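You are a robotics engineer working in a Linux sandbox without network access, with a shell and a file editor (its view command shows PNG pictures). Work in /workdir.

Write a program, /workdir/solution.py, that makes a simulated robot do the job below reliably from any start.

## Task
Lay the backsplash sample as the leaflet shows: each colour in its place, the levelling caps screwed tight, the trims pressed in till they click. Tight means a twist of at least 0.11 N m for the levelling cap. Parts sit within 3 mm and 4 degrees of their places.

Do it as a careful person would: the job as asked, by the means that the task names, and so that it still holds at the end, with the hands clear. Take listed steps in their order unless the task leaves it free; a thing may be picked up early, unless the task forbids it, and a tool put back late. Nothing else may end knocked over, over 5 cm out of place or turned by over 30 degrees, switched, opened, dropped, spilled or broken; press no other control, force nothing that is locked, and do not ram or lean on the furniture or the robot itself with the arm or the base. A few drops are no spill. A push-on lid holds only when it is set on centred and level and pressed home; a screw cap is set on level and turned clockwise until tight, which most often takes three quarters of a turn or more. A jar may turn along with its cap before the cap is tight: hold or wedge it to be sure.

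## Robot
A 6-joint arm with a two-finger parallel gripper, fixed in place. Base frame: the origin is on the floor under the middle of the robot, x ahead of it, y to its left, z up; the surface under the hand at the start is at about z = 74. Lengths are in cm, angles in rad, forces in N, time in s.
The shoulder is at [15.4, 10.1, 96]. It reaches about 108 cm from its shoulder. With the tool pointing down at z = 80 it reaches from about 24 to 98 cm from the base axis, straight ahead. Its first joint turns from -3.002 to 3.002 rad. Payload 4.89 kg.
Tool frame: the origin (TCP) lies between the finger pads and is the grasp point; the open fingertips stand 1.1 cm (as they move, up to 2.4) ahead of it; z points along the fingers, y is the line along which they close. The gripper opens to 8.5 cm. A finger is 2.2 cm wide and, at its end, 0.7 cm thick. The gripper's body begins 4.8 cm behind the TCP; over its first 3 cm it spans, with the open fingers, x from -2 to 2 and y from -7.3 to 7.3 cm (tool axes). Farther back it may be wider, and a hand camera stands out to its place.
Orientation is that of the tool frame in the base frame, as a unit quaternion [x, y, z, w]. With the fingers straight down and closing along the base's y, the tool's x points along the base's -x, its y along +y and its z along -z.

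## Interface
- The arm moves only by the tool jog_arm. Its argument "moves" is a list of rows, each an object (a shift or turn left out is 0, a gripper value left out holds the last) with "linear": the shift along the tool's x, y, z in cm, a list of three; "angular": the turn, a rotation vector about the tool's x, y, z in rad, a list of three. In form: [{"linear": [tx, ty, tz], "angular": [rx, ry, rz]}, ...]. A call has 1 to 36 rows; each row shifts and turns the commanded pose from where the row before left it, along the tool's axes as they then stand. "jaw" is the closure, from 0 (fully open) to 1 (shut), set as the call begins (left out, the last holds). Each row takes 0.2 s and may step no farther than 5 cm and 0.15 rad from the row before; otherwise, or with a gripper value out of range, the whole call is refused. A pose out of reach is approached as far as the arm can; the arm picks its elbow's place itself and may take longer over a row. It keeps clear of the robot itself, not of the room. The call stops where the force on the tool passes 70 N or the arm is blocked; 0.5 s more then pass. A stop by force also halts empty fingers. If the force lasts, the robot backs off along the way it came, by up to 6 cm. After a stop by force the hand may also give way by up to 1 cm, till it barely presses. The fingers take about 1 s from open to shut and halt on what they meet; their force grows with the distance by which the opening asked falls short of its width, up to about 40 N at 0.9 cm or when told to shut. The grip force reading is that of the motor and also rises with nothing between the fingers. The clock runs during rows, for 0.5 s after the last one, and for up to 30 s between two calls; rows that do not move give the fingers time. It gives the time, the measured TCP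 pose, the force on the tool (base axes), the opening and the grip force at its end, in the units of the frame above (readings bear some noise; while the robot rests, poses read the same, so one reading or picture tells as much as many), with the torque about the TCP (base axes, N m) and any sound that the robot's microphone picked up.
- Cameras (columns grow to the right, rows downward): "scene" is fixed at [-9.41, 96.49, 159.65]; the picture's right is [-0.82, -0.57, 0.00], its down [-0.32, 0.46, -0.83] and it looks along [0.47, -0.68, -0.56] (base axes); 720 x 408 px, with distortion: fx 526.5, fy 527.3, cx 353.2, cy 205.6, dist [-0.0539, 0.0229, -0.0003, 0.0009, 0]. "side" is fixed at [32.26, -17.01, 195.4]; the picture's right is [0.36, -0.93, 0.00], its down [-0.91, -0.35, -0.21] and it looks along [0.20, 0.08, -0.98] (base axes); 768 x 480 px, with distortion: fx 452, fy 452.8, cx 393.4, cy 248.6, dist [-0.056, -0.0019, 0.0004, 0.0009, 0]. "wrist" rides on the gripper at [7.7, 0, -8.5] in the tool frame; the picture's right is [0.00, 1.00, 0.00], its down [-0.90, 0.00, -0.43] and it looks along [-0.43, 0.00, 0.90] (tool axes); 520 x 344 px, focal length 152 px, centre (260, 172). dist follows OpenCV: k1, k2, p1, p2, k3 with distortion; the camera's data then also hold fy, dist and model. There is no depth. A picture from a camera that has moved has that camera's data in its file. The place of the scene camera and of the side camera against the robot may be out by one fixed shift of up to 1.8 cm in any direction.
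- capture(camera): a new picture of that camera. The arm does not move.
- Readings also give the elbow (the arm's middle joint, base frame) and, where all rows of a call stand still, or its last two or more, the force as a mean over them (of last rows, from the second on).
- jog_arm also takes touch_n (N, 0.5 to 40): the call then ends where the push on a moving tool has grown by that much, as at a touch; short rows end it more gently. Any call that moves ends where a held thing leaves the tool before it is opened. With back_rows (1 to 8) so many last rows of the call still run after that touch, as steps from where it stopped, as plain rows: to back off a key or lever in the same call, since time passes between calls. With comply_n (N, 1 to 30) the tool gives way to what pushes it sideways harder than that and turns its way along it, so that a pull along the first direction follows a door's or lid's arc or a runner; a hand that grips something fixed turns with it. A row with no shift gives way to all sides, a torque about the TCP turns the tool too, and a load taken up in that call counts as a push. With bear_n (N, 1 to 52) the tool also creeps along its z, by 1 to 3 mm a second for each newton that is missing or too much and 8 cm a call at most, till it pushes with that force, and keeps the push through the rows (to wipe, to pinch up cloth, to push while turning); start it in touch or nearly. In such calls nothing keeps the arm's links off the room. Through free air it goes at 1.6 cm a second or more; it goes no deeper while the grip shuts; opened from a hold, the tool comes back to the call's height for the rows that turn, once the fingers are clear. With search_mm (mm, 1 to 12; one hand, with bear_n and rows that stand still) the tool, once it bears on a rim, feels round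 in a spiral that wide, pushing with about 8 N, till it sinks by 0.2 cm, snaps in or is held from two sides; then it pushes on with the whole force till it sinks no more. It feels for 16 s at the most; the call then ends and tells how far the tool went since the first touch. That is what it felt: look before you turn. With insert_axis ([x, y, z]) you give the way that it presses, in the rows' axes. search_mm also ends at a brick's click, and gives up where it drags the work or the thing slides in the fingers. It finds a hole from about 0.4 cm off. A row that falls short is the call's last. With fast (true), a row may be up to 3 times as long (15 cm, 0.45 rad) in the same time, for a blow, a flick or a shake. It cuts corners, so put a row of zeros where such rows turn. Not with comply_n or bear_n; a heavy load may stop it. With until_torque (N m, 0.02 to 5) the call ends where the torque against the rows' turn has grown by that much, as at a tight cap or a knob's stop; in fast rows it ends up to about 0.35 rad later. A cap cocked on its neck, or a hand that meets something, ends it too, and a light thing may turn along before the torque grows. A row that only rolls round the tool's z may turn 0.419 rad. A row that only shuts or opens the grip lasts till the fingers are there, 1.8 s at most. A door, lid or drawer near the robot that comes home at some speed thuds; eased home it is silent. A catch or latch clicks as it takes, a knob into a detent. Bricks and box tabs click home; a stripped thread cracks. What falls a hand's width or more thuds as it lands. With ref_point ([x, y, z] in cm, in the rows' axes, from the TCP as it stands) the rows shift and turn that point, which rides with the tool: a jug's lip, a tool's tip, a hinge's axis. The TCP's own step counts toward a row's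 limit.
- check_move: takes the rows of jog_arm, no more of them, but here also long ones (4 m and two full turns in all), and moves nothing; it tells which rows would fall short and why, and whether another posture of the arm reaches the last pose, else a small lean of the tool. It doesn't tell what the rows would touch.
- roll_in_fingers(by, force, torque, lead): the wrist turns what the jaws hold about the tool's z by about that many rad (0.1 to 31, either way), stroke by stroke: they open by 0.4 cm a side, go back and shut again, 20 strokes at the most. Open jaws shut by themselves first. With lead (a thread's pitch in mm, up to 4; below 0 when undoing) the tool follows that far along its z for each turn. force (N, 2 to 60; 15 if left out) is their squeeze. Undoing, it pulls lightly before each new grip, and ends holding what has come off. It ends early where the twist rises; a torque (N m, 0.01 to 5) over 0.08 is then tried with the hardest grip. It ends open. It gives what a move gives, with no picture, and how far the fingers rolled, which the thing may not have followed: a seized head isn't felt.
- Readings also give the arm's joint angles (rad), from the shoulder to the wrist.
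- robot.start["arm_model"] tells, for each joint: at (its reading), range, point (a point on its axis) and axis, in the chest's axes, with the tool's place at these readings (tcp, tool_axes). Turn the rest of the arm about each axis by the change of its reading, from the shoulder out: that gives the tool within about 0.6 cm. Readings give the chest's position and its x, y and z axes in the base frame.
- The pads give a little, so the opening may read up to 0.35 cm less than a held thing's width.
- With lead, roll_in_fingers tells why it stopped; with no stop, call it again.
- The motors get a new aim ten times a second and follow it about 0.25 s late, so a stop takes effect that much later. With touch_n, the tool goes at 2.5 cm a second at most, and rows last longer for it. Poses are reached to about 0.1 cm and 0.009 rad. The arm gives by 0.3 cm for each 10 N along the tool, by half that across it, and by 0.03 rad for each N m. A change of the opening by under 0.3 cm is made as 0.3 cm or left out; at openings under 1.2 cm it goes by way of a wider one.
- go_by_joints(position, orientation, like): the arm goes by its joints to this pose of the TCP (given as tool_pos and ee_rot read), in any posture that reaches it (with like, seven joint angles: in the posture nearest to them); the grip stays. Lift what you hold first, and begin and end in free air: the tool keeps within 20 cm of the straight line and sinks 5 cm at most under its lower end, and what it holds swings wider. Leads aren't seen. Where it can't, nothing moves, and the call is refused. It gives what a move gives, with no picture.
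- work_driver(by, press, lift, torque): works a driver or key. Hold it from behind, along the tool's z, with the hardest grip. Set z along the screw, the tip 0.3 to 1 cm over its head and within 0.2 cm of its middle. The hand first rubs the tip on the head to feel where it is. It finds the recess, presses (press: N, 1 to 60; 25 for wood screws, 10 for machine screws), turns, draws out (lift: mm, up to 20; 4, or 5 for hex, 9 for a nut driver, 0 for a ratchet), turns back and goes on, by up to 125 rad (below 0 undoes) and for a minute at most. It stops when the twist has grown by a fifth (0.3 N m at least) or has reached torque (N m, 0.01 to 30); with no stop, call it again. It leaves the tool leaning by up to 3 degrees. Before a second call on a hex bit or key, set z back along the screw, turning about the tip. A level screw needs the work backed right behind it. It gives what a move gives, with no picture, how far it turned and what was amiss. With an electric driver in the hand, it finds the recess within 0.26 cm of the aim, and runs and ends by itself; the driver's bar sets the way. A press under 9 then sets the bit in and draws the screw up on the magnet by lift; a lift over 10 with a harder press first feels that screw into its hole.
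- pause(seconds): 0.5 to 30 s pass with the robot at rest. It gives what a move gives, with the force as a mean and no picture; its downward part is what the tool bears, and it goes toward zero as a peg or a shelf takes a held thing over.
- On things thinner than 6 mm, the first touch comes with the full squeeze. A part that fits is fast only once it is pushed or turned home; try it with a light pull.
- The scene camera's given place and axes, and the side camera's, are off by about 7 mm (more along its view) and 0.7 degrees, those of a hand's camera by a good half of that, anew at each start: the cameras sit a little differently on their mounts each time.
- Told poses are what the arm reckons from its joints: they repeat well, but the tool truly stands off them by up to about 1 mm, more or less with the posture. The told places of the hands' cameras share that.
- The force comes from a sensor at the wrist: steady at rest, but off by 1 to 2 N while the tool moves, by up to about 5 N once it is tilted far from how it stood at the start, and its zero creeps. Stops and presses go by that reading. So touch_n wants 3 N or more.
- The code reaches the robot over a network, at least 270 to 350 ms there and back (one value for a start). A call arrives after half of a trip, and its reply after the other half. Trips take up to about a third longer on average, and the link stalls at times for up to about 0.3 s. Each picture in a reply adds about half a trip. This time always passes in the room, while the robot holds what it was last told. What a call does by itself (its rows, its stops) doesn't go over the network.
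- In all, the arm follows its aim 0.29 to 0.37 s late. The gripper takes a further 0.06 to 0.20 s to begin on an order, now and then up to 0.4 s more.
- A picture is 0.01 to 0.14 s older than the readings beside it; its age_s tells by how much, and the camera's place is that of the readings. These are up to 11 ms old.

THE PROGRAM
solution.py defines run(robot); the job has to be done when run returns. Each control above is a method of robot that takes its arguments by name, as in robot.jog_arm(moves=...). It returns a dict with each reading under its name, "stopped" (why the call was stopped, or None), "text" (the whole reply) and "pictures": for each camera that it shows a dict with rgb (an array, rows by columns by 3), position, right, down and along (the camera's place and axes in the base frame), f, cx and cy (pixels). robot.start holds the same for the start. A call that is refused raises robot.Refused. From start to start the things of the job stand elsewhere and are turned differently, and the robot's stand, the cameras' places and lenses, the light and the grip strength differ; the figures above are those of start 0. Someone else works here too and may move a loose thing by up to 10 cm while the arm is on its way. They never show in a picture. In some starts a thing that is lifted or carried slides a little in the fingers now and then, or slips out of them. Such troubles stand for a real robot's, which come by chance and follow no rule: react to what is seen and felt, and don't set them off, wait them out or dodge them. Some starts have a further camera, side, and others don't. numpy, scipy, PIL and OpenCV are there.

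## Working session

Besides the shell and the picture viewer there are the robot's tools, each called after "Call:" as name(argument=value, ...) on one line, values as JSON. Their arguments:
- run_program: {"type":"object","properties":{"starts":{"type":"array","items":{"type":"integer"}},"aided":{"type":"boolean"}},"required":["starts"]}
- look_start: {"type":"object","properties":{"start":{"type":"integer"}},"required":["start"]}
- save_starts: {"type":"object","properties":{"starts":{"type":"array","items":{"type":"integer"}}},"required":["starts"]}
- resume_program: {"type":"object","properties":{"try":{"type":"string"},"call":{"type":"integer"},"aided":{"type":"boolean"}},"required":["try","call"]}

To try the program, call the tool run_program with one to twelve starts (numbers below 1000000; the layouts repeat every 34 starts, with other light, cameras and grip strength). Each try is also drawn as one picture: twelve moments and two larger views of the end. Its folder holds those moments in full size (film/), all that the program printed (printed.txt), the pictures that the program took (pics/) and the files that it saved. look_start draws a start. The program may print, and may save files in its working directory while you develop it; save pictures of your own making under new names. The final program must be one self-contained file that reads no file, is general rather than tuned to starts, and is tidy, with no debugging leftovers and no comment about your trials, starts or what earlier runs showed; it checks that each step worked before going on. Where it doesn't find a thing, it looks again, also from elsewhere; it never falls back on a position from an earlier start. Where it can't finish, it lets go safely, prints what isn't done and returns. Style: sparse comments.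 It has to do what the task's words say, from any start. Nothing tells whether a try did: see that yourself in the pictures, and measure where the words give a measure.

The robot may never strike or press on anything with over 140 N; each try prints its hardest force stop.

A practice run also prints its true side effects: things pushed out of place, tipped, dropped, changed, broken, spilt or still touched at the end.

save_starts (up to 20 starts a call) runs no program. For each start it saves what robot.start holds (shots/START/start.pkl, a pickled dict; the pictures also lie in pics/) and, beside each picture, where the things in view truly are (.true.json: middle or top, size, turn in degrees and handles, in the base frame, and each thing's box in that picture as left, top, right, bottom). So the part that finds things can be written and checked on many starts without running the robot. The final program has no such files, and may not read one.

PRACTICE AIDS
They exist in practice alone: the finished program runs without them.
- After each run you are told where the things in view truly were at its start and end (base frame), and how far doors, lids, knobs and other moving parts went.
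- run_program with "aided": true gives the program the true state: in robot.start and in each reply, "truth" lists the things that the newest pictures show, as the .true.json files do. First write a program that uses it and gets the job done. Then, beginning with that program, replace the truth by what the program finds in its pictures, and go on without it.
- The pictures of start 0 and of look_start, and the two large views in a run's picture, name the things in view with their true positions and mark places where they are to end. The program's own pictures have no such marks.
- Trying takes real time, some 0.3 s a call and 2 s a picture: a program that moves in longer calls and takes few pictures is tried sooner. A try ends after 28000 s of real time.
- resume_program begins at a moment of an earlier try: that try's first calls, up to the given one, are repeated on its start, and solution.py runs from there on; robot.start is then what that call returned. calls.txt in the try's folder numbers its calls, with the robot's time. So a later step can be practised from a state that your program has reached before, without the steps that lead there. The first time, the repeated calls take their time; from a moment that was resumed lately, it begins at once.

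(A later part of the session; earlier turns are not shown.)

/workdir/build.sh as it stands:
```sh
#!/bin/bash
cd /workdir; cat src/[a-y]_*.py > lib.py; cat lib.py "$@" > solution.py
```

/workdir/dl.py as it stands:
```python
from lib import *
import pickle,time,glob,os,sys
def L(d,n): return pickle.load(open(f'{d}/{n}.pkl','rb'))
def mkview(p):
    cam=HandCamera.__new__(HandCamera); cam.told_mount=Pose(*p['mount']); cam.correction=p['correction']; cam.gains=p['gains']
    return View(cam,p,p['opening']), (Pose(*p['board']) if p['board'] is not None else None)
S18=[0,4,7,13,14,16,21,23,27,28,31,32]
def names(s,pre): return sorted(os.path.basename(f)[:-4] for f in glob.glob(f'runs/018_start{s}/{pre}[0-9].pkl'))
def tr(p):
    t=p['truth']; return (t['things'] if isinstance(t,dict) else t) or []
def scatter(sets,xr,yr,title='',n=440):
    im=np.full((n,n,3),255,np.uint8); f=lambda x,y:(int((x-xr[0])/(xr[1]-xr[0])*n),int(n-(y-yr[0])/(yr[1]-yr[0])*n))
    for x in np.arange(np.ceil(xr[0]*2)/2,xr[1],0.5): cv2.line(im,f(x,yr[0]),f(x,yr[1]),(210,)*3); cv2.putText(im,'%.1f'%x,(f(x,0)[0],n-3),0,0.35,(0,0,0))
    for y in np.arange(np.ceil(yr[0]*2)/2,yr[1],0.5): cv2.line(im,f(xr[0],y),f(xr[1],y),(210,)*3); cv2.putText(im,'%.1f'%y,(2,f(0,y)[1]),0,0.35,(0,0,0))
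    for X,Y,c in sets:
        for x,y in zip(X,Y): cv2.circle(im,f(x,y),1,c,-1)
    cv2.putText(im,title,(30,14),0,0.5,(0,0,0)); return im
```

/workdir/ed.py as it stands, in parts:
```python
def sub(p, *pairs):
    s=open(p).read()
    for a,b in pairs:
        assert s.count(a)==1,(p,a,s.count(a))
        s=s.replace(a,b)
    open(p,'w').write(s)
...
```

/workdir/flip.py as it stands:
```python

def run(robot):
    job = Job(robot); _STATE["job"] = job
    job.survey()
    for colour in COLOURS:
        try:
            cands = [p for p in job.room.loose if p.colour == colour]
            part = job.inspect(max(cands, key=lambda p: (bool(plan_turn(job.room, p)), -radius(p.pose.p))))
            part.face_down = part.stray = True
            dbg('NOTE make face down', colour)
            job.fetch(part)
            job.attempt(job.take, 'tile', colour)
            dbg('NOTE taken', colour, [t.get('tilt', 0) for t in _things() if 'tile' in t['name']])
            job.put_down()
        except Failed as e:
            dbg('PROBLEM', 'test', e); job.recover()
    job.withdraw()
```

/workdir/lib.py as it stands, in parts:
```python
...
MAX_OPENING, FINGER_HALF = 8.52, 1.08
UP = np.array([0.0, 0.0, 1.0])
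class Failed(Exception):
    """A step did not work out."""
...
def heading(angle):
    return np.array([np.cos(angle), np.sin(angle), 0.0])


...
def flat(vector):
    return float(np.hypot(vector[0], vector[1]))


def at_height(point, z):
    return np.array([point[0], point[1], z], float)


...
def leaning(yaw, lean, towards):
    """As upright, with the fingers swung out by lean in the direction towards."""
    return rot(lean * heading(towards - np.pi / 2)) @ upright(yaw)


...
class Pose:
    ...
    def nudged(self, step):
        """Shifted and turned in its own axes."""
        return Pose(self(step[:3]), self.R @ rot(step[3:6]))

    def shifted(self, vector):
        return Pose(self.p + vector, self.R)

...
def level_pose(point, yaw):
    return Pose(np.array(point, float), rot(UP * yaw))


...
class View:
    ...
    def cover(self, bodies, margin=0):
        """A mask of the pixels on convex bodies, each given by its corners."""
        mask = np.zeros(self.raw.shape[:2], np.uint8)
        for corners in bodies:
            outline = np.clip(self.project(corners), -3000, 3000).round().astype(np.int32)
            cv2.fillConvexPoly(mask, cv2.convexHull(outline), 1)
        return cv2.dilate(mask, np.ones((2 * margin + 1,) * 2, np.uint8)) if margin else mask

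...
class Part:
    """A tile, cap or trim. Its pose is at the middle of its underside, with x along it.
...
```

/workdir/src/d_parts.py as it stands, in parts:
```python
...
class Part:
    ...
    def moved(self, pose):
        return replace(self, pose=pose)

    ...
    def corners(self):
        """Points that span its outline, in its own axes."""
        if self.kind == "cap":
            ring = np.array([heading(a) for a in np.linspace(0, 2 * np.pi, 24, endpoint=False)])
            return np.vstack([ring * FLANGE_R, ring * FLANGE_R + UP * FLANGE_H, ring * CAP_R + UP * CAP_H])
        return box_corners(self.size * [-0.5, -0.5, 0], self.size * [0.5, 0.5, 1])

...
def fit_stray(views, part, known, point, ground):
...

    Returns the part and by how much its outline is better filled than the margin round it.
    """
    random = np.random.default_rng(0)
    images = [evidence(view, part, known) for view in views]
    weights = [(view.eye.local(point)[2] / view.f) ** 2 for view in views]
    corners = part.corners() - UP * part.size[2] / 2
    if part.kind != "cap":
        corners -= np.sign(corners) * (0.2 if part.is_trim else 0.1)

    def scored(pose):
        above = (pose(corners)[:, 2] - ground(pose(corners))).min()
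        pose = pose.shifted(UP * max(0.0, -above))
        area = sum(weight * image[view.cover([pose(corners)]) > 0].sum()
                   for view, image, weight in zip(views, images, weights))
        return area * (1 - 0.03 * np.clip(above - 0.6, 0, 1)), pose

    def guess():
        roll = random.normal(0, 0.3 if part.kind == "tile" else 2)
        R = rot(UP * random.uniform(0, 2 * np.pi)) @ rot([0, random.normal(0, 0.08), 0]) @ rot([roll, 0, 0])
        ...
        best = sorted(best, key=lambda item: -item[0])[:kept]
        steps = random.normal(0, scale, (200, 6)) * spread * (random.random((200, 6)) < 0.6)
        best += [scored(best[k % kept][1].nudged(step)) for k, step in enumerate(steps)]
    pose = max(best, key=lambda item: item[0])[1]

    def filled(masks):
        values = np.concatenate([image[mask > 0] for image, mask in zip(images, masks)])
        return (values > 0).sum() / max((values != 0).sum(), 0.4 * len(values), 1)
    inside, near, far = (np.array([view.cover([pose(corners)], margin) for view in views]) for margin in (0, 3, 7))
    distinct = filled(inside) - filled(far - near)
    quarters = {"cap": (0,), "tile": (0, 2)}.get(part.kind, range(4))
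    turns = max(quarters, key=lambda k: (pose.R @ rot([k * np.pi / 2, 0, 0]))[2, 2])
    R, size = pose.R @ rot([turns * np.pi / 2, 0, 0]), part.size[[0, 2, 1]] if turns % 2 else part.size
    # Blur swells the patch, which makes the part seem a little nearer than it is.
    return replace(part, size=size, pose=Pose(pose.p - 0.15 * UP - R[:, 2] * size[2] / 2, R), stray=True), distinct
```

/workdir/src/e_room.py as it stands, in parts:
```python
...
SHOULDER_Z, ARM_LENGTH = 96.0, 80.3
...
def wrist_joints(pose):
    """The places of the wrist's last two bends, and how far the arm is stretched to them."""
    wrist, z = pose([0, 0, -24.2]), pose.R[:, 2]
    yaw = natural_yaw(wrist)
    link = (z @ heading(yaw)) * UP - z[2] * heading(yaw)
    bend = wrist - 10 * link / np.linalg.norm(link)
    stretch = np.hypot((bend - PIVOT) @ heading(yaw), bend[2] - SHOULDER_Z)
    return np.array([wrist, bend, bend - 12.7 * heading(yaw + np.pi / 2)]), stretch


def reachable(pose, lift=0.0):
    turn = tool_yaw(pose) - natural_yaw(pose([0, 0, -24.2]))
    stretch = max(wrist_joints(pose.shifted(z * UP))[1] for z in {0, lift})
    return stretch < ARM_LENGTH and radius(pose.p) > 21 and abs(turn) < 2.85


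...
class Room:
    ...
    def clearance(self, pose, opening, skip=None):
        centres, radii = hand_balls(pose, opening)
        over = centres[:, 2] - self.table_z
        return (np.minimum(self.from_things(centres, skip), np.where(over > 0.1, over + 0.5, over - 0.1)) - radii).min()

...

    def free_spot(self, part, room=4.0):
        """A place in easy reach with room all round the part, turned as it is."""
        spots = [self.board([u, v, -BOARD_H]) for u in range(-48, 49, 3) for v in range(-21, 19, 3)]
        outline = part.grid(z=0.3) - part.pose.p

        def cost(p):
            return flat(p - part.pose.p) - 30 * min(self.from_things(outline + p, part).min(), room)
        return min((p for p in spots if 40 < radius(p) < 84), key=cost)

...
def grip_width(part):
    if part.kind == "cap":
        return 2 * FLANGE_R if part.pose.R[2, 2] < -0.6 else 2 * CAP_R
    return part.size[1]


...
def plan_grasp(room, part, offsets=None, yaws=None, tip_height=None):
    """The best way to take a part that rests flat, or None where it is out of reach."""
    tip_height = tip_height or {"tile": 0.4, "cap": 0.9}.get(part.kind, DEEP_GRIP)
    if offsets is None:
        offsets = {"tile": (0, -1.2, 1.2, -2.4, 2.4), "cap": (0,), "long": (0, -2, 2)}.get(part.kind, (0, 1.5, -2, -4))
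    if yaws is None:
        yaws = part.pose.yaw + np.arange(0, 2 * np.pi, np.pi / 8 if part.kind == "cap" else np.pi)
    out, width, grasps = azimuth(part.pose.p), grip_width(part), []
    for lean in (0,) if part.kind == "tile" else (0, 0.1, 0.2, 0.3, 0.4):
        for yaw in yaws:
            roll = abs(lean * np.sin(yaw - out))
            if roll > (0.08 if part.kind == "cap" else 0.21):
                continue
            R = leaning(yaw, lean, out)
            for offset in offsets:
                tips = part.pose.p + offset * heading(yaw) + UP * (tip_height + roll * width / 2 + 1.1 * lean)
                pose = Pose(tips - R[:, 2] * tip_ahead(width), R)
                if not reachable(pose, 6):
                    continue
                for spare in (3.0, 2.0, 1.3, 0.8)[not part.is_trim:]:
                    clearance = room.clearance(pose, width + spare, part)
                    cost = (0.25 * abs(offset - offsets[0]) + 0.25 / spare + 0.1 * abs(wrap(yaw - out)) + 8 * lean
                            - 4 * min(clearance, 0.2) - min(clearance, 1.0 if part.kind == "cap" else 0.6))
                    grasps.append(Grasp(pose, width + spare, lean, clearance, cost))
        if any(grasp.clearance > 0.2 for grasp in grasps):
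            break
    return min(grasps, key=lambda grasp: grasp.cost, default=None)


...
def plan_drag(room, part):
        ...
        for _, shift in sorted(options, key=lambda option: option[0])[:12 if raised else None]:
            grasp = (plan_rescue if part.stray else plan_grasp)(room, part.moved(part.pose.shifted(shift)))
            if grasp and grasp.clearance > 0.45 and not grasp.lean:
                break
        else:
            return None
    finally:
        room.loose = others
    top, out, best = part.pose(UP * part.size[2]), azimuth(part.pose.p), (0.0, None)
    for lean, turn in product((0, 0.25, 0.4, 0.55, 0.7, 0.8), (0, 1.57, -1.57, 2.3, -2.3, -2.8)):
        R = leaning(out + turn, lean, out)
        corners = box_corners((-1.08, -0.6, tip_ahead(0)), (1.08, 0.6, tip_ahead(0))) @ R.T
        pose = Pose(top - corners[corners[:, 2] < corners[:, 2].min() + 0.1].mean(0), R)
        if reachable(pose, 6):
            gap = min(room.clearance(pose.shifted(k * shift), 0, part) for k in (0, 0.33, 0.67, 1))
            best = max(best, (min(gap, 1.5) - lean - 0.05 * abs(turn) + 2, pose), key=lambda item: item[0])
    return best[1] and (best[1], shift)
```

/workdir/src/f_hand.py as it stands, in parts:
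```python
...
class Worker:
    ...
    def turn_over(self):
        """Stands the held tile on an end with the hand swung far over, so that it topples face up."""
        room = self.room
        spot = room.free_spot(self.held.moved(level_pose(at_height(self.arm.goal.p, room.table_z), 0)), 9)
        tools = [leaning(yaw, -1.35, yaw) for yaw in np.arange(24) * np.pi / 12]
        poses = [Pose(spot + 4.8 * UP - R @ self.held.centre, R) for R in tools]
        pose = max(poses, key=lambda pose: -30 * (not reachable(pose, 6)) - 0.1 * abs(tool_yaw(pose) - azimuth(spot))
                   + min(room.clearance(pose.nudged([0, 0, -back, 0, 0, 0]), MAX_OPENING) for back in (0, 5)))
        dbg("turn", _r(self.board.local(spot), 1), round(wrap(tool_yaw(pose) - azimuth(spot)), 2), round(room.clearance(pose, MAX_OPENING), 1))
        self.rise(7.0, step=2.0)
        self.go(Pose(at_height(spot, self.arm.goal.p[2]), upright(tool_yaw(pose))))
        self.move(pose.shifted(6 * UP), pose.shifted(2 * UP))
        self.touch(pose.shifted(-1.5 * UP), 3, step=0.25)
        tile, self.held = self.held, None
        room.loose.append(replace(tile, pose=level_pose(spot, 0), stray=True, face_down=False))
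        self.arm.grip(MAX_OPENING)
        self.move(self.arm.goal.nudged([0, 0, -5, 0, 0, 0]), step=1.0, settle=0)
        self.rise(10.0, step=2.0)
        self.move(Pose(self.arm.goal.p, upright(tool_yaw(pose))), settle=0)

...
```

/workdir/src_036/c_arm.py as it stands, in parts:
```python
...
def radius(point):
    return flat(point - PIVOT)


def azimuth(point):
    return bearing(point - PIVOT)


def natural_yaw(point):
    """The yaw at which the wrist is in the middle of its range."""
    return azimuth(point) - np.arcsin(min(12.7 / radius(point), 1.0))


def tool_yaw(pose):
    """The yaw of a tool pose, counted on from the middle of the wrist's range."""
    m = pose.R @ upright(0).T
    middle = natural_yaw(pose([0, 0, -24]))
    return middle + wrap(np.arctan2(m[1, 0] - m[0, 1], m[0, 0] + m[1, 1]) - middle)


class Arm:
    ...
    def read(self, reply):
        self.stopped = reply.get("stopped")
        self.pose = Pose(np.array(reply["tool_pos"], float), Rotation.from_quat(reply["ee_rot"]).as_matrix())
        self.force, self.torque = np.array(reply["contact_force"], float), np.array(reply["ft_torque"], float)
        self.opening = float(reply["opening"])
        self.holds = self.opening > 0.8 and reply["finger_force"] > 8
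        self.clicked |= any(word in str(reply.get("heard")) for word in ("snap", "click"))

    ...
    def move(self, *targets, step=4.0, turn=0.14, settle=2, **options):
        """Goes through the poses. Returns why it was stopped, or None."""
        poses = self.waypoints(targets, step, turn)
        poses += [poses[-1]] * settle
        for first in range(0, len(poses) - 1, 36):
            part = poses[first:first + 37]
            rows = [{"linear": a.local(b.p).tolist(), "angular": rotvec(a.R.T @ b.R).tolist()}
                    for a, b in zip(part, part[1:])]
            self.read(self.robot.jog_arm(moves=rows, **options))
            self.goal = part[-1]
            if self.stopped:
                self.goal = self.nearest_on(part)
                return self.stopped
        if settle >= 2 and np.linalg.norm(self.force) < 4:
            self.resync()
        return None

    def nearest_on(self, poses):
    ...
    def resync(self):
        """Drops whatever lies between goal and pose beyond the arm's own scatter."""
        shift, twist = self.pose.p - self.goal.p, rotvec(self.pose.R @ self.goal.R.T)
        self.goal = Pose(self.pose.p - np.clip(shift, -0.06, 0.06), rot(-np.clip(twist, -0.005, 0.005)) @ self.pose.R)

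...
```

```bash
cd /workdir && cat ed.py && python3 - <<'E'
from ed import sub
sub('src/c_arm.py',
('''            self.read(self.robot.jog_arm(moves=rows, **options))
            self.goal = part[-1]
''','''            awkward = any(flat(pose.R[:, 2]) > 0.5 or radius(pose.p) < 27 for pose in part[1:])
            if awkward and "fall short" in self.robot.check_move(moves=rows)["text"]:
                raise Failed("the arm cannot go that way")
            self.read(self.robot.jog_arm(moves=rows, **options))
            self.goal = part[-1]
'''),
('''        if settle >= 2 and np.linalg.norm(self.force) < 4:
            self.resync()
        return None
''','''        free = np.linalg.norm(self.force) < 4
        if free and np.linalg.norm(self.pose.p - self.goal.p) > 2:
            self.goal = self.pose
            raise Failed("the arm fell short of its aim")
        if free and settle >= 2:
            self.resync()
        return None
'''))
sub('src/e_room.py',
('''    turn = tool_yaw(pose) - natural_yaw(pose([0, 0, -24.2]))
    stretch = max(wrist_joints(pose.shifted(z * UP))[1] for z in {0, lift})
    return stretch < ARM_LENGTH and radius(pose.p) > 21 and abs(turn) < 2.85
''','''    wrist, z = pose([0, 0, -24.2]), pose.R[:, 2]
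    if radius(pose.p) < 22 or radius(wrist) < 27 + 6 * flat(z):
        return False
    yaw = natural_yaw(wrist)
    stretch = max(wrist_joints(pose.shifted(height * UP))[1] for height in {0, lift})
    return stretch < ARM_LENGTH and abs(tool_yaw(pose) - yaw) < 2.85 and z @ heading(yaw + np.pi / 2) > -0.8


def lean_way(point):
    """The fingers lean outwards to reach far and inwards to reach near."""
    return azimuth(point) + np.pi * (radius(point) < 30)
'''),
('''    out, width, grasps = azimuth(part.pose.p), grip_width(part), []
''','''    out, width, grasps = lean_way(part.pose.p), grip_width(part), []
'''),
('''    top, out, best = part.pose(UP * part.size[2]), azimuth(part.pose.p), (0.0, None)
''','''    top, out, best = part.pose(UP * part.size[2]), lean_way(part.pose.p), (0.0, None)
'''),
('''    def free_spot(self, part, room=4.0):
''','''    def free_spot(self, part, room=4.0, farthest=84):
'''),
('if 40 < radius(p) < 84), key=cost)','if 40 < radius(p) < farthest), key=cost)'))
sub('src/f_hand.py',
('''        spot = room.free_spot(self.held.moved(level_pose(at_height(self.arm.goal.p, room.table_z), 0)), 9)
        tools = [leaning(yaw, -1.35, yaw) for yaw in np.arange(24) * np.pi / 12]
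        poses = [Pose(spot + 4.8 * UP - R @ self.held.centre, R) for R in tools]
        pose = max(poses, key=lambda pose: -30 * (not reachable(pose, 6)) - 0.1 * abs(tool_yaw(pose) - azimuth(spot))
                   + min(room.clearance(pose.nudged([0, 0, -back, 0, 0, 0]), MAX_OPENING) for back in (0, 5)))
''','''        spot = room.free_spot(self.held.moved(level_pose(at_height(self.arm.goal.p, room.table_z), 0)), 9, 51)
        tools = [leaning(yaw, -1.35, yaw) for yaw in azimuth(spot) + np.linspace(-0.8, 0.8, 9)]

        def room_for(pose):
            stages = [pose.nudged([0, 0, -back, 0, 0, 0]) for back in (0, 5)]
            return min(room.clearance(stage, MAX_OPENING) - 30 * (not reachable(stage, 10)) for stage in stages)
        pose = max((Pose(spot + 4.8 * UP - R @ self.held.centre, R) for R in tools), key=room_for)
        if room_for(pose) < 0.5:
            raise Failed(f"there is no room to turn the {self.held.name} over")
'''))
sub('src/d_parts.py',
('''        corners -= np.sign(corners) * (0.2 if part.is_trim else 0.1)

''','''        corners -= np.sign(corners) * (0.2 if part.is_trim else 0.1)
    patch = corners[corners[:, 2] > 0] * [0.95, 0.9, 1] if part.face_down else corners

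'''),
('image[view.cover([pose(corners)]) > 0].sum()','image[view.cover([pose(patch)]) > 0].sum()'),
('view.cover([pose(corners)], margin) for view in views','view.cover([pose(patch)], margin) for view in views'))
E
./build.sh dev.py; cat k9.py; grep -h STRAY runs/038_*/log.txt; cat >> k22.py <<'E'
print(collections.Counter((r[0],bool(r[8])) for r in rows))
E
python3 k22.py | tail -12
```

```text
def sub(p, *pairs):
    s=open(p).read()
    for a,b in pairs:
        assert s.count(a)==1,(p,a,s.count(a))
        s=s.replace(a,b)
    open(p,'w').write(s)
def between(p,a,b,new):
    s=open(p).read(); i=s.index(a); j=s.index(b,i) if b else len(s); open(p,'w').write(s[:i]+new+s[j:])
from dl import *
from multiprocessing import Pool
def one(f):
    s=pickle.load(open(f,'rb')); d=os.path.dirname(f); k,size,p,R,col=s['part']; part=Part(k,size,Pose(p,R),col)
    P=[L(d,n) for n in s['views']]; V=[mkview(p)[0] for p in P]; b=mkview(P[0])[1]
    T=[t for t in tr(P[2]) if k in t['name']]
    t=min(T,key=lambda t:np.linalg.norm(t['centre']-s['point']))
    known=[kb for kb in s['known'] if len(kb)==6 or (k=='tile' and len(kb)==8 and 9<np.ptp(kb,axis=0).max()<12 and colour_of(V[3],Part('tile',TILE,level_pose(kb.mean(0)-0.5*UP,b.yaw)))==col)] if int(d[5:8])<24 else s['known']
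    room=Room(b)
    room.laid=[Part(k_,s_,Pose(p_,R_),c_) for k_,s_,p_,R_,c_ in s['laid']] if 'laid' in s else [Part('tile',TILE,room.place(10.4*i,5.4*j)) for i in (-1,0,1) for j in (-1,0,1)]*(k!='tile')
    t0=time.time(); F,fill=fit_stray(V,part,known,s['point'],room.ground)
    return '%s %s %s fill %.2f err %s yaw %.0f tilt %.0f/%s %s %.0fs'%(f[5:],col,k,fill,np.round(F.centre-t['centre'],1).tolist(),np.degrees(wrap(F.pose.yaw-np.radians(t['yaw']+90*(k=='short')),np.pi))*(k!='cap'),np.degrees(np.arccos(np.clip(F.pose.R[2,2],-1,1))),t.get('tilt',0),'lying'*int(F.lying),time.time()-t0)
if __name__=='__main__':
    fs=[f for f in sorted(glob.glob('runs/%s_*/s*.pkl'%sys.argv[1])) if len(sys.argv)<3 or any(w in str(pickle.load(open(f,'rb'))['part'][::4]) for w in sys.argv[2:])]
    with Pool(2) as P: print('\n'.join(P.map(one,fs)))
STRAY white tile_down p19 at [41.5, -13.4, -0.6] fill 0.85 err [-0.0, 0.1, 0.8] yaw 1 tilt 28/180
STRAY white tile_down p23 at [42.0, -12.0, -0.7] fill 0.85 err [0.1, 0.1, 0.8] yaw 0 tilt 25/180
STRAY white tile_down p27 at [42.2, -12.2, -0.6] fill 0.86 err [-0.1, -0.1, 0.8] yaw -0 tilt 29/180
STRAY white tile_down p31 at [42.1, -12.1, -0.7] fill 0.85 err [-0.1, -0.3, 0.8] yaw 1 tilt 27/180
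STRAY white tile_down p35 at [41.9, -12.0, -0.8] fill 0.85 err [-0.2, -0.2, 0.7] yaw 0 tilt 24/180
STRAY white tile_down p39 at [39.6, -2.1, -0.8] fill 0.84 err [-0.1, -0.0, 0.7] yaw 0 tilt 23/180
STRAY white tile p43 at [44.9, -15.8, -1.3] fill 0.98 err [-0.1, -0.0, 0.1] yaw -0 tilt 2/0
STRAY amber tile_down p49 at [-26.6, -21.6, -1.6] fill 0.86 err [0.1, -0.1, -0.1] yaw -2 tilt 2/180
STRAY amber tile p53 at [-26.8, -21.8, -1.3] fill 0.92 err [0.0, -0.0, 0.1] yaw 0 tilt 10/0
STRAY white tile_down p19 at [39.2, -21.0, -0.8] fill 0.84 err [0.1, -0.1, 0.7] yaw -0 tilt 25/180
STRAY white tile_down p23 at [39.3, -15.8, -0.6] fill 0.85 err [0.0, -0.1, 0.9] yaw -1 tilt 30/180
STRAY white tile_down p27 at [39.1, -14.9, -0.5] fill 0.85 err [0.1, -0.1, 0.9] yaw -1 tilt 32/180
STRAY white tile_down p31 at [38.9, -15.0, -0.4] fill 0.85 err [-0.1, -0.0, 1.0] yaw -0 tilt 33/180
STRAY white tile_down p35 at [39.0, -15.3, -0.5] fill 0.84 err [-0.1, -0.1, 0.9] yaw 0 tilt 31/180
STRAY white tile_down p39 at [39.1, -15.4, -1.7] fill 0.83 err [0.2, 0.0, -0.2] yaw -0 tilt 0/180
STRAY white tile p43 at [42.0, -17.9, -1.4] fill 0.96 err [-0.2, 0.1, 0.1] yaw -1 tilt 3/0
STRAY amber tile p50 at [-13.0, -25.5, -1.6] fill 0.92 err [0.0, 0.0, -0.1] yaw 0 tilt 1/0
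STRAY teal tile p55 at [-59.9, -20.7, 1.0] fill 0.04 err [-7.4, 9.2, 2.5] yaw -8 tilt 85/180
STRAY teal tile_down p58 at [-48.1, -21.9, -0.6] fill 0.84 err [0.0, -0.0, 0.9] yaw -0 tilt 31/180
STRAY teal tile_down p62 at [-47.9, -21.1, -0.4] fill 0.84 err [-0.0, -0.1, 1.0] yaw 2 tilt 35/180
STRAY teal tile_down p66 at [-47.8, -21.4, -0.4] fill 0.84 err [-0.0, 0.0, 1.1] yaw -1 tilt 33/180
STRAY teal tile_down p70 at [-47.7, -21.8, -0.5] fill 0.84 err [-0.0, -0.0, 1.0] yaw -0 tilt 33/180
STRAY teal tile_down p74 at [-47.7, -22.1, -0.6] fill 0.83 err [-0.1, 0.1, 0.8] yaw -1 tilt 29/180
STRAY teal tile_down p78 at [-47.9, -20.9, -0.4] fill 0.84 err [-0.0, -0.1, 1.0] yaw -1 tilt 35/180
STRAY teal tile_down p82 at [-48.0, -21.0, -0.5] fill 0.84 err [0.1, -0.1, 1.0] yaw -2 tilt 34/180
STRAY teal tile_down p86 at [-48.1, -21.0, -0.5] fill 0.84 err [-0.1, 0.0, 1.0] yaw 0 tilt 33/180
STRAY teal tile_down p90 at [-48.0, -21.3, -0.5] fill 0.85 err [-0.1, -0.0, 0.9] yaw -0 tilt 32/180
STRAY teal tile_down p94 at [-47.9, -21.0, -0.5] fill 0.84 err [-0.0, -0.0, 1.0] yaw -1 tilt 32/180
STRAY teal tile_down p98 at [-47.9, -21.4, -0.3] fill 0.84 err [-0.0, -0.1, 1.1] yaw -0 tilt 34/180
STRAY teal tile_down p102 at [-48.0, -21.7, -0.5] fill 0.84 err [-0.2, -0.0, 1.0] yaw -0 tilt 32/180
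STRAY teal tile_down p106 at [-47.8, -22.0, -0.5] fill 0.84 err [-0.0, -0.0, 0.9] yaw -1 tilt 31/180
STRAY teal tile_down p110 at [-47.8, -22.3, -0.5] fill 0.85 err [-0.0, 0.0, 0.9] yaw -0 tilt 32/180
STRAY teal tile_down p114 at [-48.0, -21.0, -0.4] fill 0.84 err [0.0, 0.0, 1.0] yaw 0 tilt 33/180
STRAY teal tile_down p118 at [-47.9, -21.3, -0.4] fill 0.84 err [-0.0, -0.1, 1.0] yaw -0 tilt 33/180
STRAY teal tile_down p122 at [-48.0, -21.8, -0.5] fill 0.84 err [-0.1, -0.0, 1.0] yaw -1 tilt 34/180
STRAY teal tile_down p126 at [-48.1, -22.0, -0.6] fill 0.83 err [-0.1, 0.1, 0.9] yaw -1 tilt 30/180
STRAY white tile_down p19 at [32.2, -17.3, -0.5] fill 0.85 err [-0.1, 0.1, 0.9] yaw -0 tilt 31/180
STRAY white tile_down p23 at [33.0, -18.1, -0.6] fill 0.85 err [-0.1, 0.0, 0.8] yaw -1 tilt 30/180
STRAY white tile_down p27 at [32.9, -18.0, -0.6] fill 0.84 err [-0.0, 0.1, 0.8] yaw -1 tilt 27/180
STRAY white tile_down p31 at [32.9, -18.0, -0.6] fill 0.85 err [0.0, 0.2, 0.9] yaw -0 tilt 30/180
STRAY white tile_down p35 at [32.9, -18.0, -0.6] fill 0.85 err [0.1, 0.2, 0.8] yaw -0 tilt 29/180
STRAY white tile_down p39 at [33.1, -18.2, -0.5] fill 0.85 err [-0.1, 0.0, 0.9] yaw 0 tilt 30/180
STRAY white tile_down p43 at [32.7, -18.3, -0.5] fill 0.85 err [0.1, 0.2, 0.9] yaw 0 tilt 31/180
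STRAY white tile_down p47 at [32.6, -18.6, -0.5] fill 0.85 err [-0.1, 0.2, 0.9] yaw -1 tilt 29/180
STRAY white tile_down p51 at [32.2, -18.7, -0.6] fill 0.85 err [0.2, 0.2, 0.9] yaw 0 tilt 31/180
STRAY white tile_down p55 at [33.0, -18.2, -0.4] fill 0.85 err [0.1, 0.3, 1.0] yaw 1 tilt 32/180
STRAY white tile_down p59 at [32.8, -18.5, -0.6] fill 0.85 err [0.1, 0.2, 0.8] yaw -1 tilt 30/180
STRAY white tile_down p63 at [33.1, -18.2, -0.7] fill 0.85 err [-0.1, 0.0, 0.7] yaw 0 tilt 25/180
STRAY white tile_down p67 at [33.9, -16.8, -1.7] fill 0.83 err [0.2, -0.1, -0.3] yaw 1 tilt 0/180
STRAY white tile_down p71 at [33.7, -16.9, -1.7] fill 0.83 err [0.1, 0.1, -0.3] yaw -1 tilt 1/180
STRAY white tile_down p75 at [33.8, -16.9, -1.7] fill 0.83 err [0.0, 0.1, -0.3] yaw -3 tilt 0/180
STRAY white tile_down p79 at [33.8, -16.9, -1.6] fill 0.83 err [0.0, 0.1, -0.1] yaw 0 tilt 2/180
STRAY white tile_down p83 at [33.9, -16.8, -1.7] fill 0.83 err [0.1, -0.1, -0.2] yaw 3 tilt 1/180
STRAY white tile_down p87 at [33.9, -16.8, -1.7] fill 0.84 err [0.2, -0.1, -0.2] yaw -3 tilt 2/180
STRAY white tile_down p91 at [33.9, -16.9, -1.7] fill 0.83 err [0.1, -0.1, -0.3] yaw -2 tilt 1/180
STRAY white tile_down p95 at [33.9, -17.1, -1.6] fill 0.83 err [-0.1, -0.1, -0.2] yaw 1 tilt 1/180
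STRAY white tile p100 at [11.2, -6.7, 7.4] fill 0.40 err [-11.4, 13.8, 8.9] yaw 43 tilt 84/0
STRAY amber tile_down p104 at [-30.0, -24.5, -0.7] fill 0.86 err [0.1, -0.1, 0.7] yaw 0 tilt 27/180
STRAY amber tile_down p108 at [-27.1, -21.1, -0.7] fill 0.85 err [0.0, -0.0, 0.7] yaw 0 tilt 25/180
STRAY amber tile p112 at [-29.7, -24.0, -1.6] fill 0.96 err [-0.0, -0.0, -0.2] yaw -1 tilt 2/0
STRAY teal tile_down p118 at [34.7, -15.3, -0.7] fill 0.46 err [1.8, -2.6, 0.7] yaw -85 tilt 6/180
STRAY white tile_down p19 at [-14.2, -22.2, -0.7] fill 0.84 err [0.0, -0.0, 0.8] yaw 1 tilt 26/180
STRAY amber tile_down p26 at [-28.7, -18.1, -1.6] fill 0.88 err [0.2, 0.1, -0.1] yaw 1 tilt 2/180
STRAY amber tile p30 at [-28.5, -18.2, -1.5] fill 0.92 err [0.1, -0.0, -0.0] yaw -1 tilt 3/0
STRAY teal tile_down p36 at [-30.2, 6.5, -0.8] fill 0.86 err [0.1, -0.1, 0.7] yaw -0 tilt 23/180
STRAY teal tile p40 at [-38.0, 4.7, -0.9] fill 0.98 err [0.1, 0.0, 0.1] yaw -0 tilt 16/13
STRAY teal tile p44 at [-33.1, 3.1, -0.7] fill 0.97 err [0.1, 0.0, -0.2] yaw 0 tilt 7/0
 [ 3.0090e+01  3.3090e+01  2.0940e+01  8.4130e+01  2.1650e+01 -2.5900e+00
   0.0000e+00  1.0000e+00 -7.3000e-01 -1.1800e+00]
 [ 5.1740e+01  5.3050e+01  4.3120e+01  1.0121e+02  4.3720e+01 -3.0000e-02
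   5.0000e-01  1.0000e+00  0.0000e+00 -5.0000e-02]
 [ 8.1040e+01  8.2490e+01  7.3420e+01  1.0604e+02  7.3670e+01  2.5800e+00
   1.2800e+00  1.0000e+00  7.8000e-01  8.3000e-01]
 [ 8.7900e+01  8.9240e+01  7.9960e+01  1.0790e+02  7.9970e+01  2.8500e+00
   1.4000e+00  1.0000e+00  1.3100e+00  1.3800e+00]]
{'ok': (0, 160, 0), "the arm would meet the robot's body": (0, 0, 255), 'joint 3 at its end ': (255, 0, 0), 'joint 4 at its end ': (0, 160, 255), 'joint 6 at its end ': (200, 0, 200), 'joint 3, 6 at its end ': (0, 0, 0)}

[48.68, 33.89, 22.01, 85.62, 24.33, 1.35, 1.02, 0.98, 0.34] rel_tow 0.00 10  row 10 (row 10: the arm would meet the robot's body; short by 0.9 cm and 0.0 rad; no clear p
Counter({('ok', True): 1106, ("the arm would meet the robot's body", False): 185, ('ok', False): 137, ('joint 3 at its end ', False): 52, ('joint 4 at its end ', False): 2, ('joint 6 at its end ', False): 2, ('joint 3, 6 at its end ', False): 1, ("the arm would meet the robot's body", True): 1})
```

```bash
cd /workdir && python3 - <<'E'
from ed import sub
sub('k9.py',("part=Part(k,size,Pose(p,R),col)\n","part=Part(k,size,Pose(p,R),col)\n    part.face_down=any('STRAY' in l and '_down p%s '%os.path.basename(f)[1:-4] in l for l in open(d+'/log.txt'))\n"),
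("    with Pool(2)","    fs=fs[::int(os.environ.get('SK',1))]\n    with Pool(2)"))
E
SK=3 timeout 550 python3 k9.py 038
```

```text
038_start21/s19.pkl white tile fill 0.98 err [-0.0, -0.1, -0.1] yaw 0 tilt 1/180  3s
038_start21/s31.pkl white tile fill 0.98 err [-0.0, -0.2, -0.0] yaw -1 tilt 3/180  3s
038_start21/s43.pkl white tile fill 0.98 err [-0.1, -0.0, 0.1] yaw -0 tilt 2/0  3s
038_start3/s102.pkl teal tile fill 0.97 err [0.1, -0.0, -0.1] yaw 1 tilt 1/180  3s
038_start3/s114.pkl teal tile fill 0.97 err [0.0, -0.0, -0.0] yaw 0 tilt 2/180  3s
038_start3/s126.pkl teal tile fill 0.97 err [-0.0, 0.0, -0.0] yaw -1 tilt 6/180  3s
038_start3/s27.pkl white tile fill 0.97 err [-0.0, -0.0, -0.2] yaw -0 tilt 1/180  3s
038_start3/s39.pkl white tile fill 0.97 err [-0.0, 0.0, 0.0] yaw -0 tilt 2/180  3s
038_start3/s55.pkl teal tile fill 0.04 err [-7.4, 9.2, 2.5] yaw -8 tilt 85/180  3s
038_start3/s66.pkl teal tile fill 0.97 err [0.1, -0.0, 0.0] yaw -1 tilt 3/180  3s
038_start3/s78.pkl teal tile fill 0.96 err [0.0, -0.1, -0.1] yaw 0 tilt 1/180  3s
038_start3/s90.pkl teal tile fill 0.97 err [-0.0, -0.1, -0.1] yaw -0 tilt 3/180  3s
038_start6/s100.pkl white tile fill 0.40 err [-11.4, 13.8, 8.9] yaw 43 tilt 84/0  3s
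038_start6/s112.pkl amber tile fill 0.96 err [-0.0, -0.0, -0.2] yaw -1 tilt 2/0  3s
038_start6/s23.pkl white tile fill 0.98 err [0.0, 0.0, -0.2] yaw -0 tilt 2/180  3s
038_start6/s35.pkl white tile fill 0.98 err [0.0, 0.0, -0.2] yaw 0 tilt 3/180  3s
038_start6/s47.pkl white tile fill 0.98 err [0.0, 0.1, -0.2] yaw 0 tilt 1/180  3s
038_start6/s59.pkl white tile fill 0.98 err [0.0, 0.0, -0.2] yaw 0 tilt 1/180  3s
038_start6/s71.pkl white tile fill 0.98 err [0.0, -0.0, -0.2] yaw 0 tilt 1/180  3s
038_start6/s83.pkl white tile fill 0.98 err [-0.0, 0.0, -0.3] yaw -0 tilt 0/180  3s
038_start6/s95.pkl white tile fill 0.98 err [0.0, -0.0, -0.1] yaw -1 tilt 2/180  3s
038_start9/s30.pkl amber tile fill 0.92 err [0.1, -0.0, -0.0] yaw -1 tilt 3/0  3s
038_start9/s44.pkl teal tile fill 0.97 err [0.1, 0.0, -0.2] yaw 0 tilt 7/0  3s
```

```bash
cd /workdir && ./build.sh dev.py flip.py && python3 -c "import solution" && rm -f log.txt
```

```text
(no output)
```

Call:
run_program(starts=[6,3,9,21], aided=true)

```text
start 6: the program ran to its end; ended at 533 s after 271 calls; force stops 0; side effects: none; picture: runs/040_start6/film.png
truly, at the start (base frame, cm): backsplash tile middle [61.6, 52.8, 74.5], turned 2.0 degrees; backsplash tile middle [73.8, 48.8, 74.5], turned 77.0 degrees; backsplash tile middle [65.9, 76.8, 74.5], turned -15.0 degrees; backsplash tile middle [54.3, -12.3, 74.5], turned 104.0 degrees; backsplash tile middle [51.4, 44.2, 74.5], turned 11.0 degrees; backsplash tile middle [36.6, 62.1, 74.5], turned -26.0 degrees; backsplash tile middle [86.9, 53.9, 74.5], turned -83.0 degrees; backsplash tile middle [67.2, -5.0, 74.5], turned -25.0 degrees; backsplash tile middle [63.9, -34.9, 74.5], turned 52.0 degrees; levelling cap middle [62.8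, -13.6, 75.3], turned 89.0 degrees; levelling cap middle [70.6, -23.9, 75.3], turned -22.0 degrees; levelling cap middle [60.6, -24.7, 75.3], turned -103.0 degrees; levelling cap middle [52.0, -25.2, 75.3], turned -146.0 degrees; long trim middle [79.0, 13.5, 75.2], turned 100.0 degrees; short trim middle [93.1, -12.2, 74.7], turned -7.0 degrees; short trim middle [81.9, -13.5, 74.7], turned 147.0 degrees
truly, at the end (base frame, cm): backsplash tile middle [61.6, 52.8, 74.5], turned 2.0 degrees; backsplash tile middle [73.8, 48.8, 74.5], turned 77.0 degrees; backsplash tile middle [65.9, 76.8, 74.5], turned -15.0 degrees; backsplash tile middle [50.6, -9.9, 74.5], turned -159.0 degrees; backsplash tile middle [41.6, 38.1, 74.5], turned 90.0 degrees; backsplash tile middle [36.6, 62.1, 74.5], turned -26.0 degrees; backsplash tile middle [86.9, 53.9, 74.5], turned -83.0 degrees; backsplash tile middle [41.6, 23.0, 74.5], turned 78.0 degrees; backsplash tile middle [63.9, -34.9, 74.5], turned 52.0 degrees; levelling cap middle [62.8, -13.6, 75.3], turned 89.0 degrees; levelling cap middle [70.6, -23.9, 75.3], turned -22.0 degrees; levelling cap middle [60.6, -24.7, 75.3], turned -103.0 degrees; levelling cap middle [52.0, -25.2, 75.3], turned -146.0 degrees; long trim middle [79.0, 13.5, 75.2], turned 100.0 degrees; short trim middle [93.1, -12.2, 74.7], turned -7.0 degrees; short trim middle [81.9, -13.5, 74.7], turned 147.0 degrees

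start 3: the program ran to its end; ended at 1746 s after 728 calls; force stops 0; side effects: none; picture: runs/040_start3/film.png
truly, at the start (base frame, cm): backsplash tile middle [17.0, 66.2, 74.5], turned 44.0 degrees; backsplash tile middle [31.3, 79.9, 74.5], turned -120.0 degrees; backsplash tile middle [20.6, 80.7, 74.5], turned 45.0 degrees; backsplash tile middle [84.5, 15.2, 74.5], turned 67.0 degrees; backsplash tile middle [16.9, 35.4, 74.5], turned -132.0 degrees; backsplash tile middle [5.1, 60.8, 74.5], turned -45.0 degrees; backsplash tile middle [7.3, 87.7, 74.5], turned 29.0 degrees; backsplash tile middle [63.4, 21.1, 74.5], turned 125.0 degrees; backsplash tile middle [57.4, 6.1, 74.5], turned 166.0 degrees; levelling cap middle [71.5, 45.9, 75.3], turned -68.0 degrees; levelling cap middle [87.2, 36.2, 75.3], turned -24.0 degrees; levelling cap middle [73.9, 6.8, 75.3], turned -26.0 degrees; levelling cap middle [90.5, 26.4, 75.3], turned -164.0 degrees; long trim middle [50.6, 60.3, 75.2], turned -41.0 degrees; short trim middle [70.5, 26.1, 75.2], turned 45.0 degrees; short trim middle [73.7, 30.6, 75.2], turned 57.0 degrees
truly, at the end (base frame, cm): backsplash tile middle [17.0, 66.2, 74.5], turned 44.0 degrees; backsplash tile middle [31.3, 79.9, 74.5], turned -120.0 degrees; backsplash tile middle [48.4, 14.5, 74.5], turned -171.0 degrees; backsplash tile middle [84.5, 15.2, 74.5], turned 67.0 degrees; backsplash tile middle [16.9, 35.4, 74.5], turned -132.0 degrees; backsplash tile middle [6.0, 52.9, 74.5], turned -70.0 degrees; backsplash tile middle [7.3, 87.7, 74.5], turned 29.0 degrees; backsplash tile middle [63.4, 21.1, 74.5], turned 125.0 degrees; backsplash tile middle [57.0, 1.7, 74.5], turned 137.0 degrees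; levelling cap middle [71.5, 45.9, 75.3], turned -68.0 degrees; levelling cap middle [87.2, 36.2, 75.3], turned -24.0 degrees; levelling cap middle [73.9, 6.8, 75.3], turned -26.0 degrees; levelling cap middle [90.5, 26.4, 75.3], turned -164.0 degrees; long trim middle [50.6, 60.3, 75.2], turned -41.0 degrees; short trim middle [70.5, 26.1, 75.2], turned 45.0 degrees; short trim middle [73.7, 30.6, 75.2], turned 57.0 degrees

start 9: the program ran to its end; ended at 1060 s after 440 calls; force stops 0; side effects: none; picture: runs/040_start9/film.png
truly, at the start (base frame, cm): backsplash tile middle [67.5, 55.0, 74.5], turned 70.0 degrees; backsplash tile middle [46.4, 26.6, 74.5], turned 174.0 degrees; backsplash tile middle [85.6, 36.2, 74.5], turned 95.0 degrees; backsplash tile middle [53.0, -27.0, 74.5], turned -17.0 degrees; backsplash tile middle [45.4, 38.9, 74.5], turned -45.0 degrees; backsplash tile middle [40.7, 51.0, 74.5], turned 3.0 degrees; backsplash tile middle [78.6, 49.2, 74.5], turned 135.0 degrees; backsplash tile middle [59.7, -16.3, 74.5], turned -46.0 degrees; backsplash tile middle [55.0, -44.2, 74.5], turned 123.0 degrees; levelling cap middle [66.0, -33.8, 75.3], turned 4.0 degrees; levelling cap middle [75.6, -35.4, 75.3], turned 92.0 degrees; levelling cap middle [66.8, -45.2, 75.3], turned 173.0 degrees; levelling cap middle [36.0, -2.0, 75.3], turned -123.0 degrees; long trim middle [76.5, 16.2, 75.2], turned -88.0 degrees; short trim middle [72.1, -21.6, 75.2], turned 4.0 degrees; short trim middle [80.9, -11.9, 74.7], turned -1.0 degrees
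truly, at the end (base frame, cm): backsplash tile middle [67.5, 55.0, 74.5], turned 70.0 degrees; backsplash tile middle [39.9, 26.7, 74.5], turned 174.0 degrees; backsplash tile middle [85.6, 36.2, 74.5], turned 95.0 degrees; backsplash tile middle [53.0, -27.0, 74.5], turned -17.0 degrees; backsplash tile middle [47.6, 39.9, 74.5], turned 43.0 degrees; backsplash tile middle [40.7, 51.0, 74.5], turned 3.0 degrees; backsplash tile middle [78.6, 49.2, 74.5], turned 135.0 degrees; backsplash tile middle [47.6, -14.0, 74.5], turned 159.0 degrees; backsplash tile middle [55.0, -44.2, 74.5], turned 123.0 degrees; levelling cap middle [66.0, -33.8, 75.3], turned 4.0 degrees; levelling cap middle [75.6, -35.4, 75.3], turned 92.0 degrees; levelling cap middle [66.8, -45.2, 75.3], turned 173.0 degrees; levelling cap middle [36.0, -2.0, 75.3], turned -123.0 degrees; long trim middle [76.5, 16.2, 75.2], turned -88.0 degrees; short trim middle [72.1, -21.6, 75.2], turned 4.0 degrees; short trim middle [80.9, -11.9, 74.7], turned -1.0 degrees

start 21: the program ran to its end; ended at 562 s after 271 calls; force stops 0; side effects: none; picture: runs/040_start21/film.png
truly, at the start (base frame, cm): backsplash tile middle [51.5, 47.6, 74.5], turned -62.0 degrees; backsplash tile middle [80.9, 34.7, 74.5], turned 1.0 degrees; backsplash tile middle [66.9, 35.2, 74.5], turned 28.0 degrees; backsplash tile middle [55.0, -22.9, 74.5], turned 4.0 degrees; backsplash tile middle [46.2, 33.2, 74.5], turned 175.0 degrees; backsplash tile middle [63.5, 54.1, 74.5], turned -118.0 degrees; backsplash tile middle [83.8, 45.5, 74.5], turned 165.0 degrees; backsplash tile middle [45.6, -13.7, 74.5], turned 161.0 degrees; backsplash tile middle [67.8, -32.4, 74.5], turned -92.0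 degrees; levelling cap middle [92.0, -20.0, 75.3], turned 118.0 degrees; levelling cap middle [78.3, 10.1, 75.3], turned -27.0 degrees; levelling cap middle [58.1, -42.4, 75.3], turned 60.0 degrees; levelling cap middle [70.9, -48.2, 75.3], turned -38.0 degrees; long trim middle [83.8, 1.3, 75.2], turned 90.0 degrees; short trim middle [73.5, -21.2, 75.2], turned -7.0 degrees; short trim middle [80.7, -19.5, 75.2], turned 0.0 degrees
truly, at the end (base frame, cm): backsplash tile middle [41.7, 22.0, 74.5], turned -114.0 degrees; backsplash tile middle [80.9, 34.7, 74.5], turned 1.0 degrees; backsplash tile middle [66.9, 35.2, 74.5], turned 28.0 degrees; backsplash tile middle [50.7, -29.1, 74.5], turned -14.0 degrees; backsplash tile middle [41.7, 37.0, 74.5], turned -91.0 degrees; backsplash tile middle [63.5, 54.1, 74.5], turned -118.0 degrees; backsplash tile middle [83.8, 45.5, 74.5], turned 165.0 degrees; backsplash tile middle [45.6, -13.7, 74.5], turned 161.0 degrees; backsplash tile middle [67.8, -32.4, 74.5], turned -92.0 degrees; levelling cap middle [92.0, -20.0, 75.3], turned 118.0 degrees; levelling cap middle [78.3, 10.1, 75.3], turned -27.0 degrees; levelling cap middle [58.1, -42.4, 75.3], turned 60.0 degrees; levelling cap middle [70.9, -48.2, 75.3], turned -38.0 degrees; long trim middle [83.8, 1.3, 75.2], turned 90.0 degrees; short trim middle [73.5, -21.2, 75.2], turned -7.0 degrees; short trim middle [80.7, -19.5, 75.2], turned 0.0 degrees
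```

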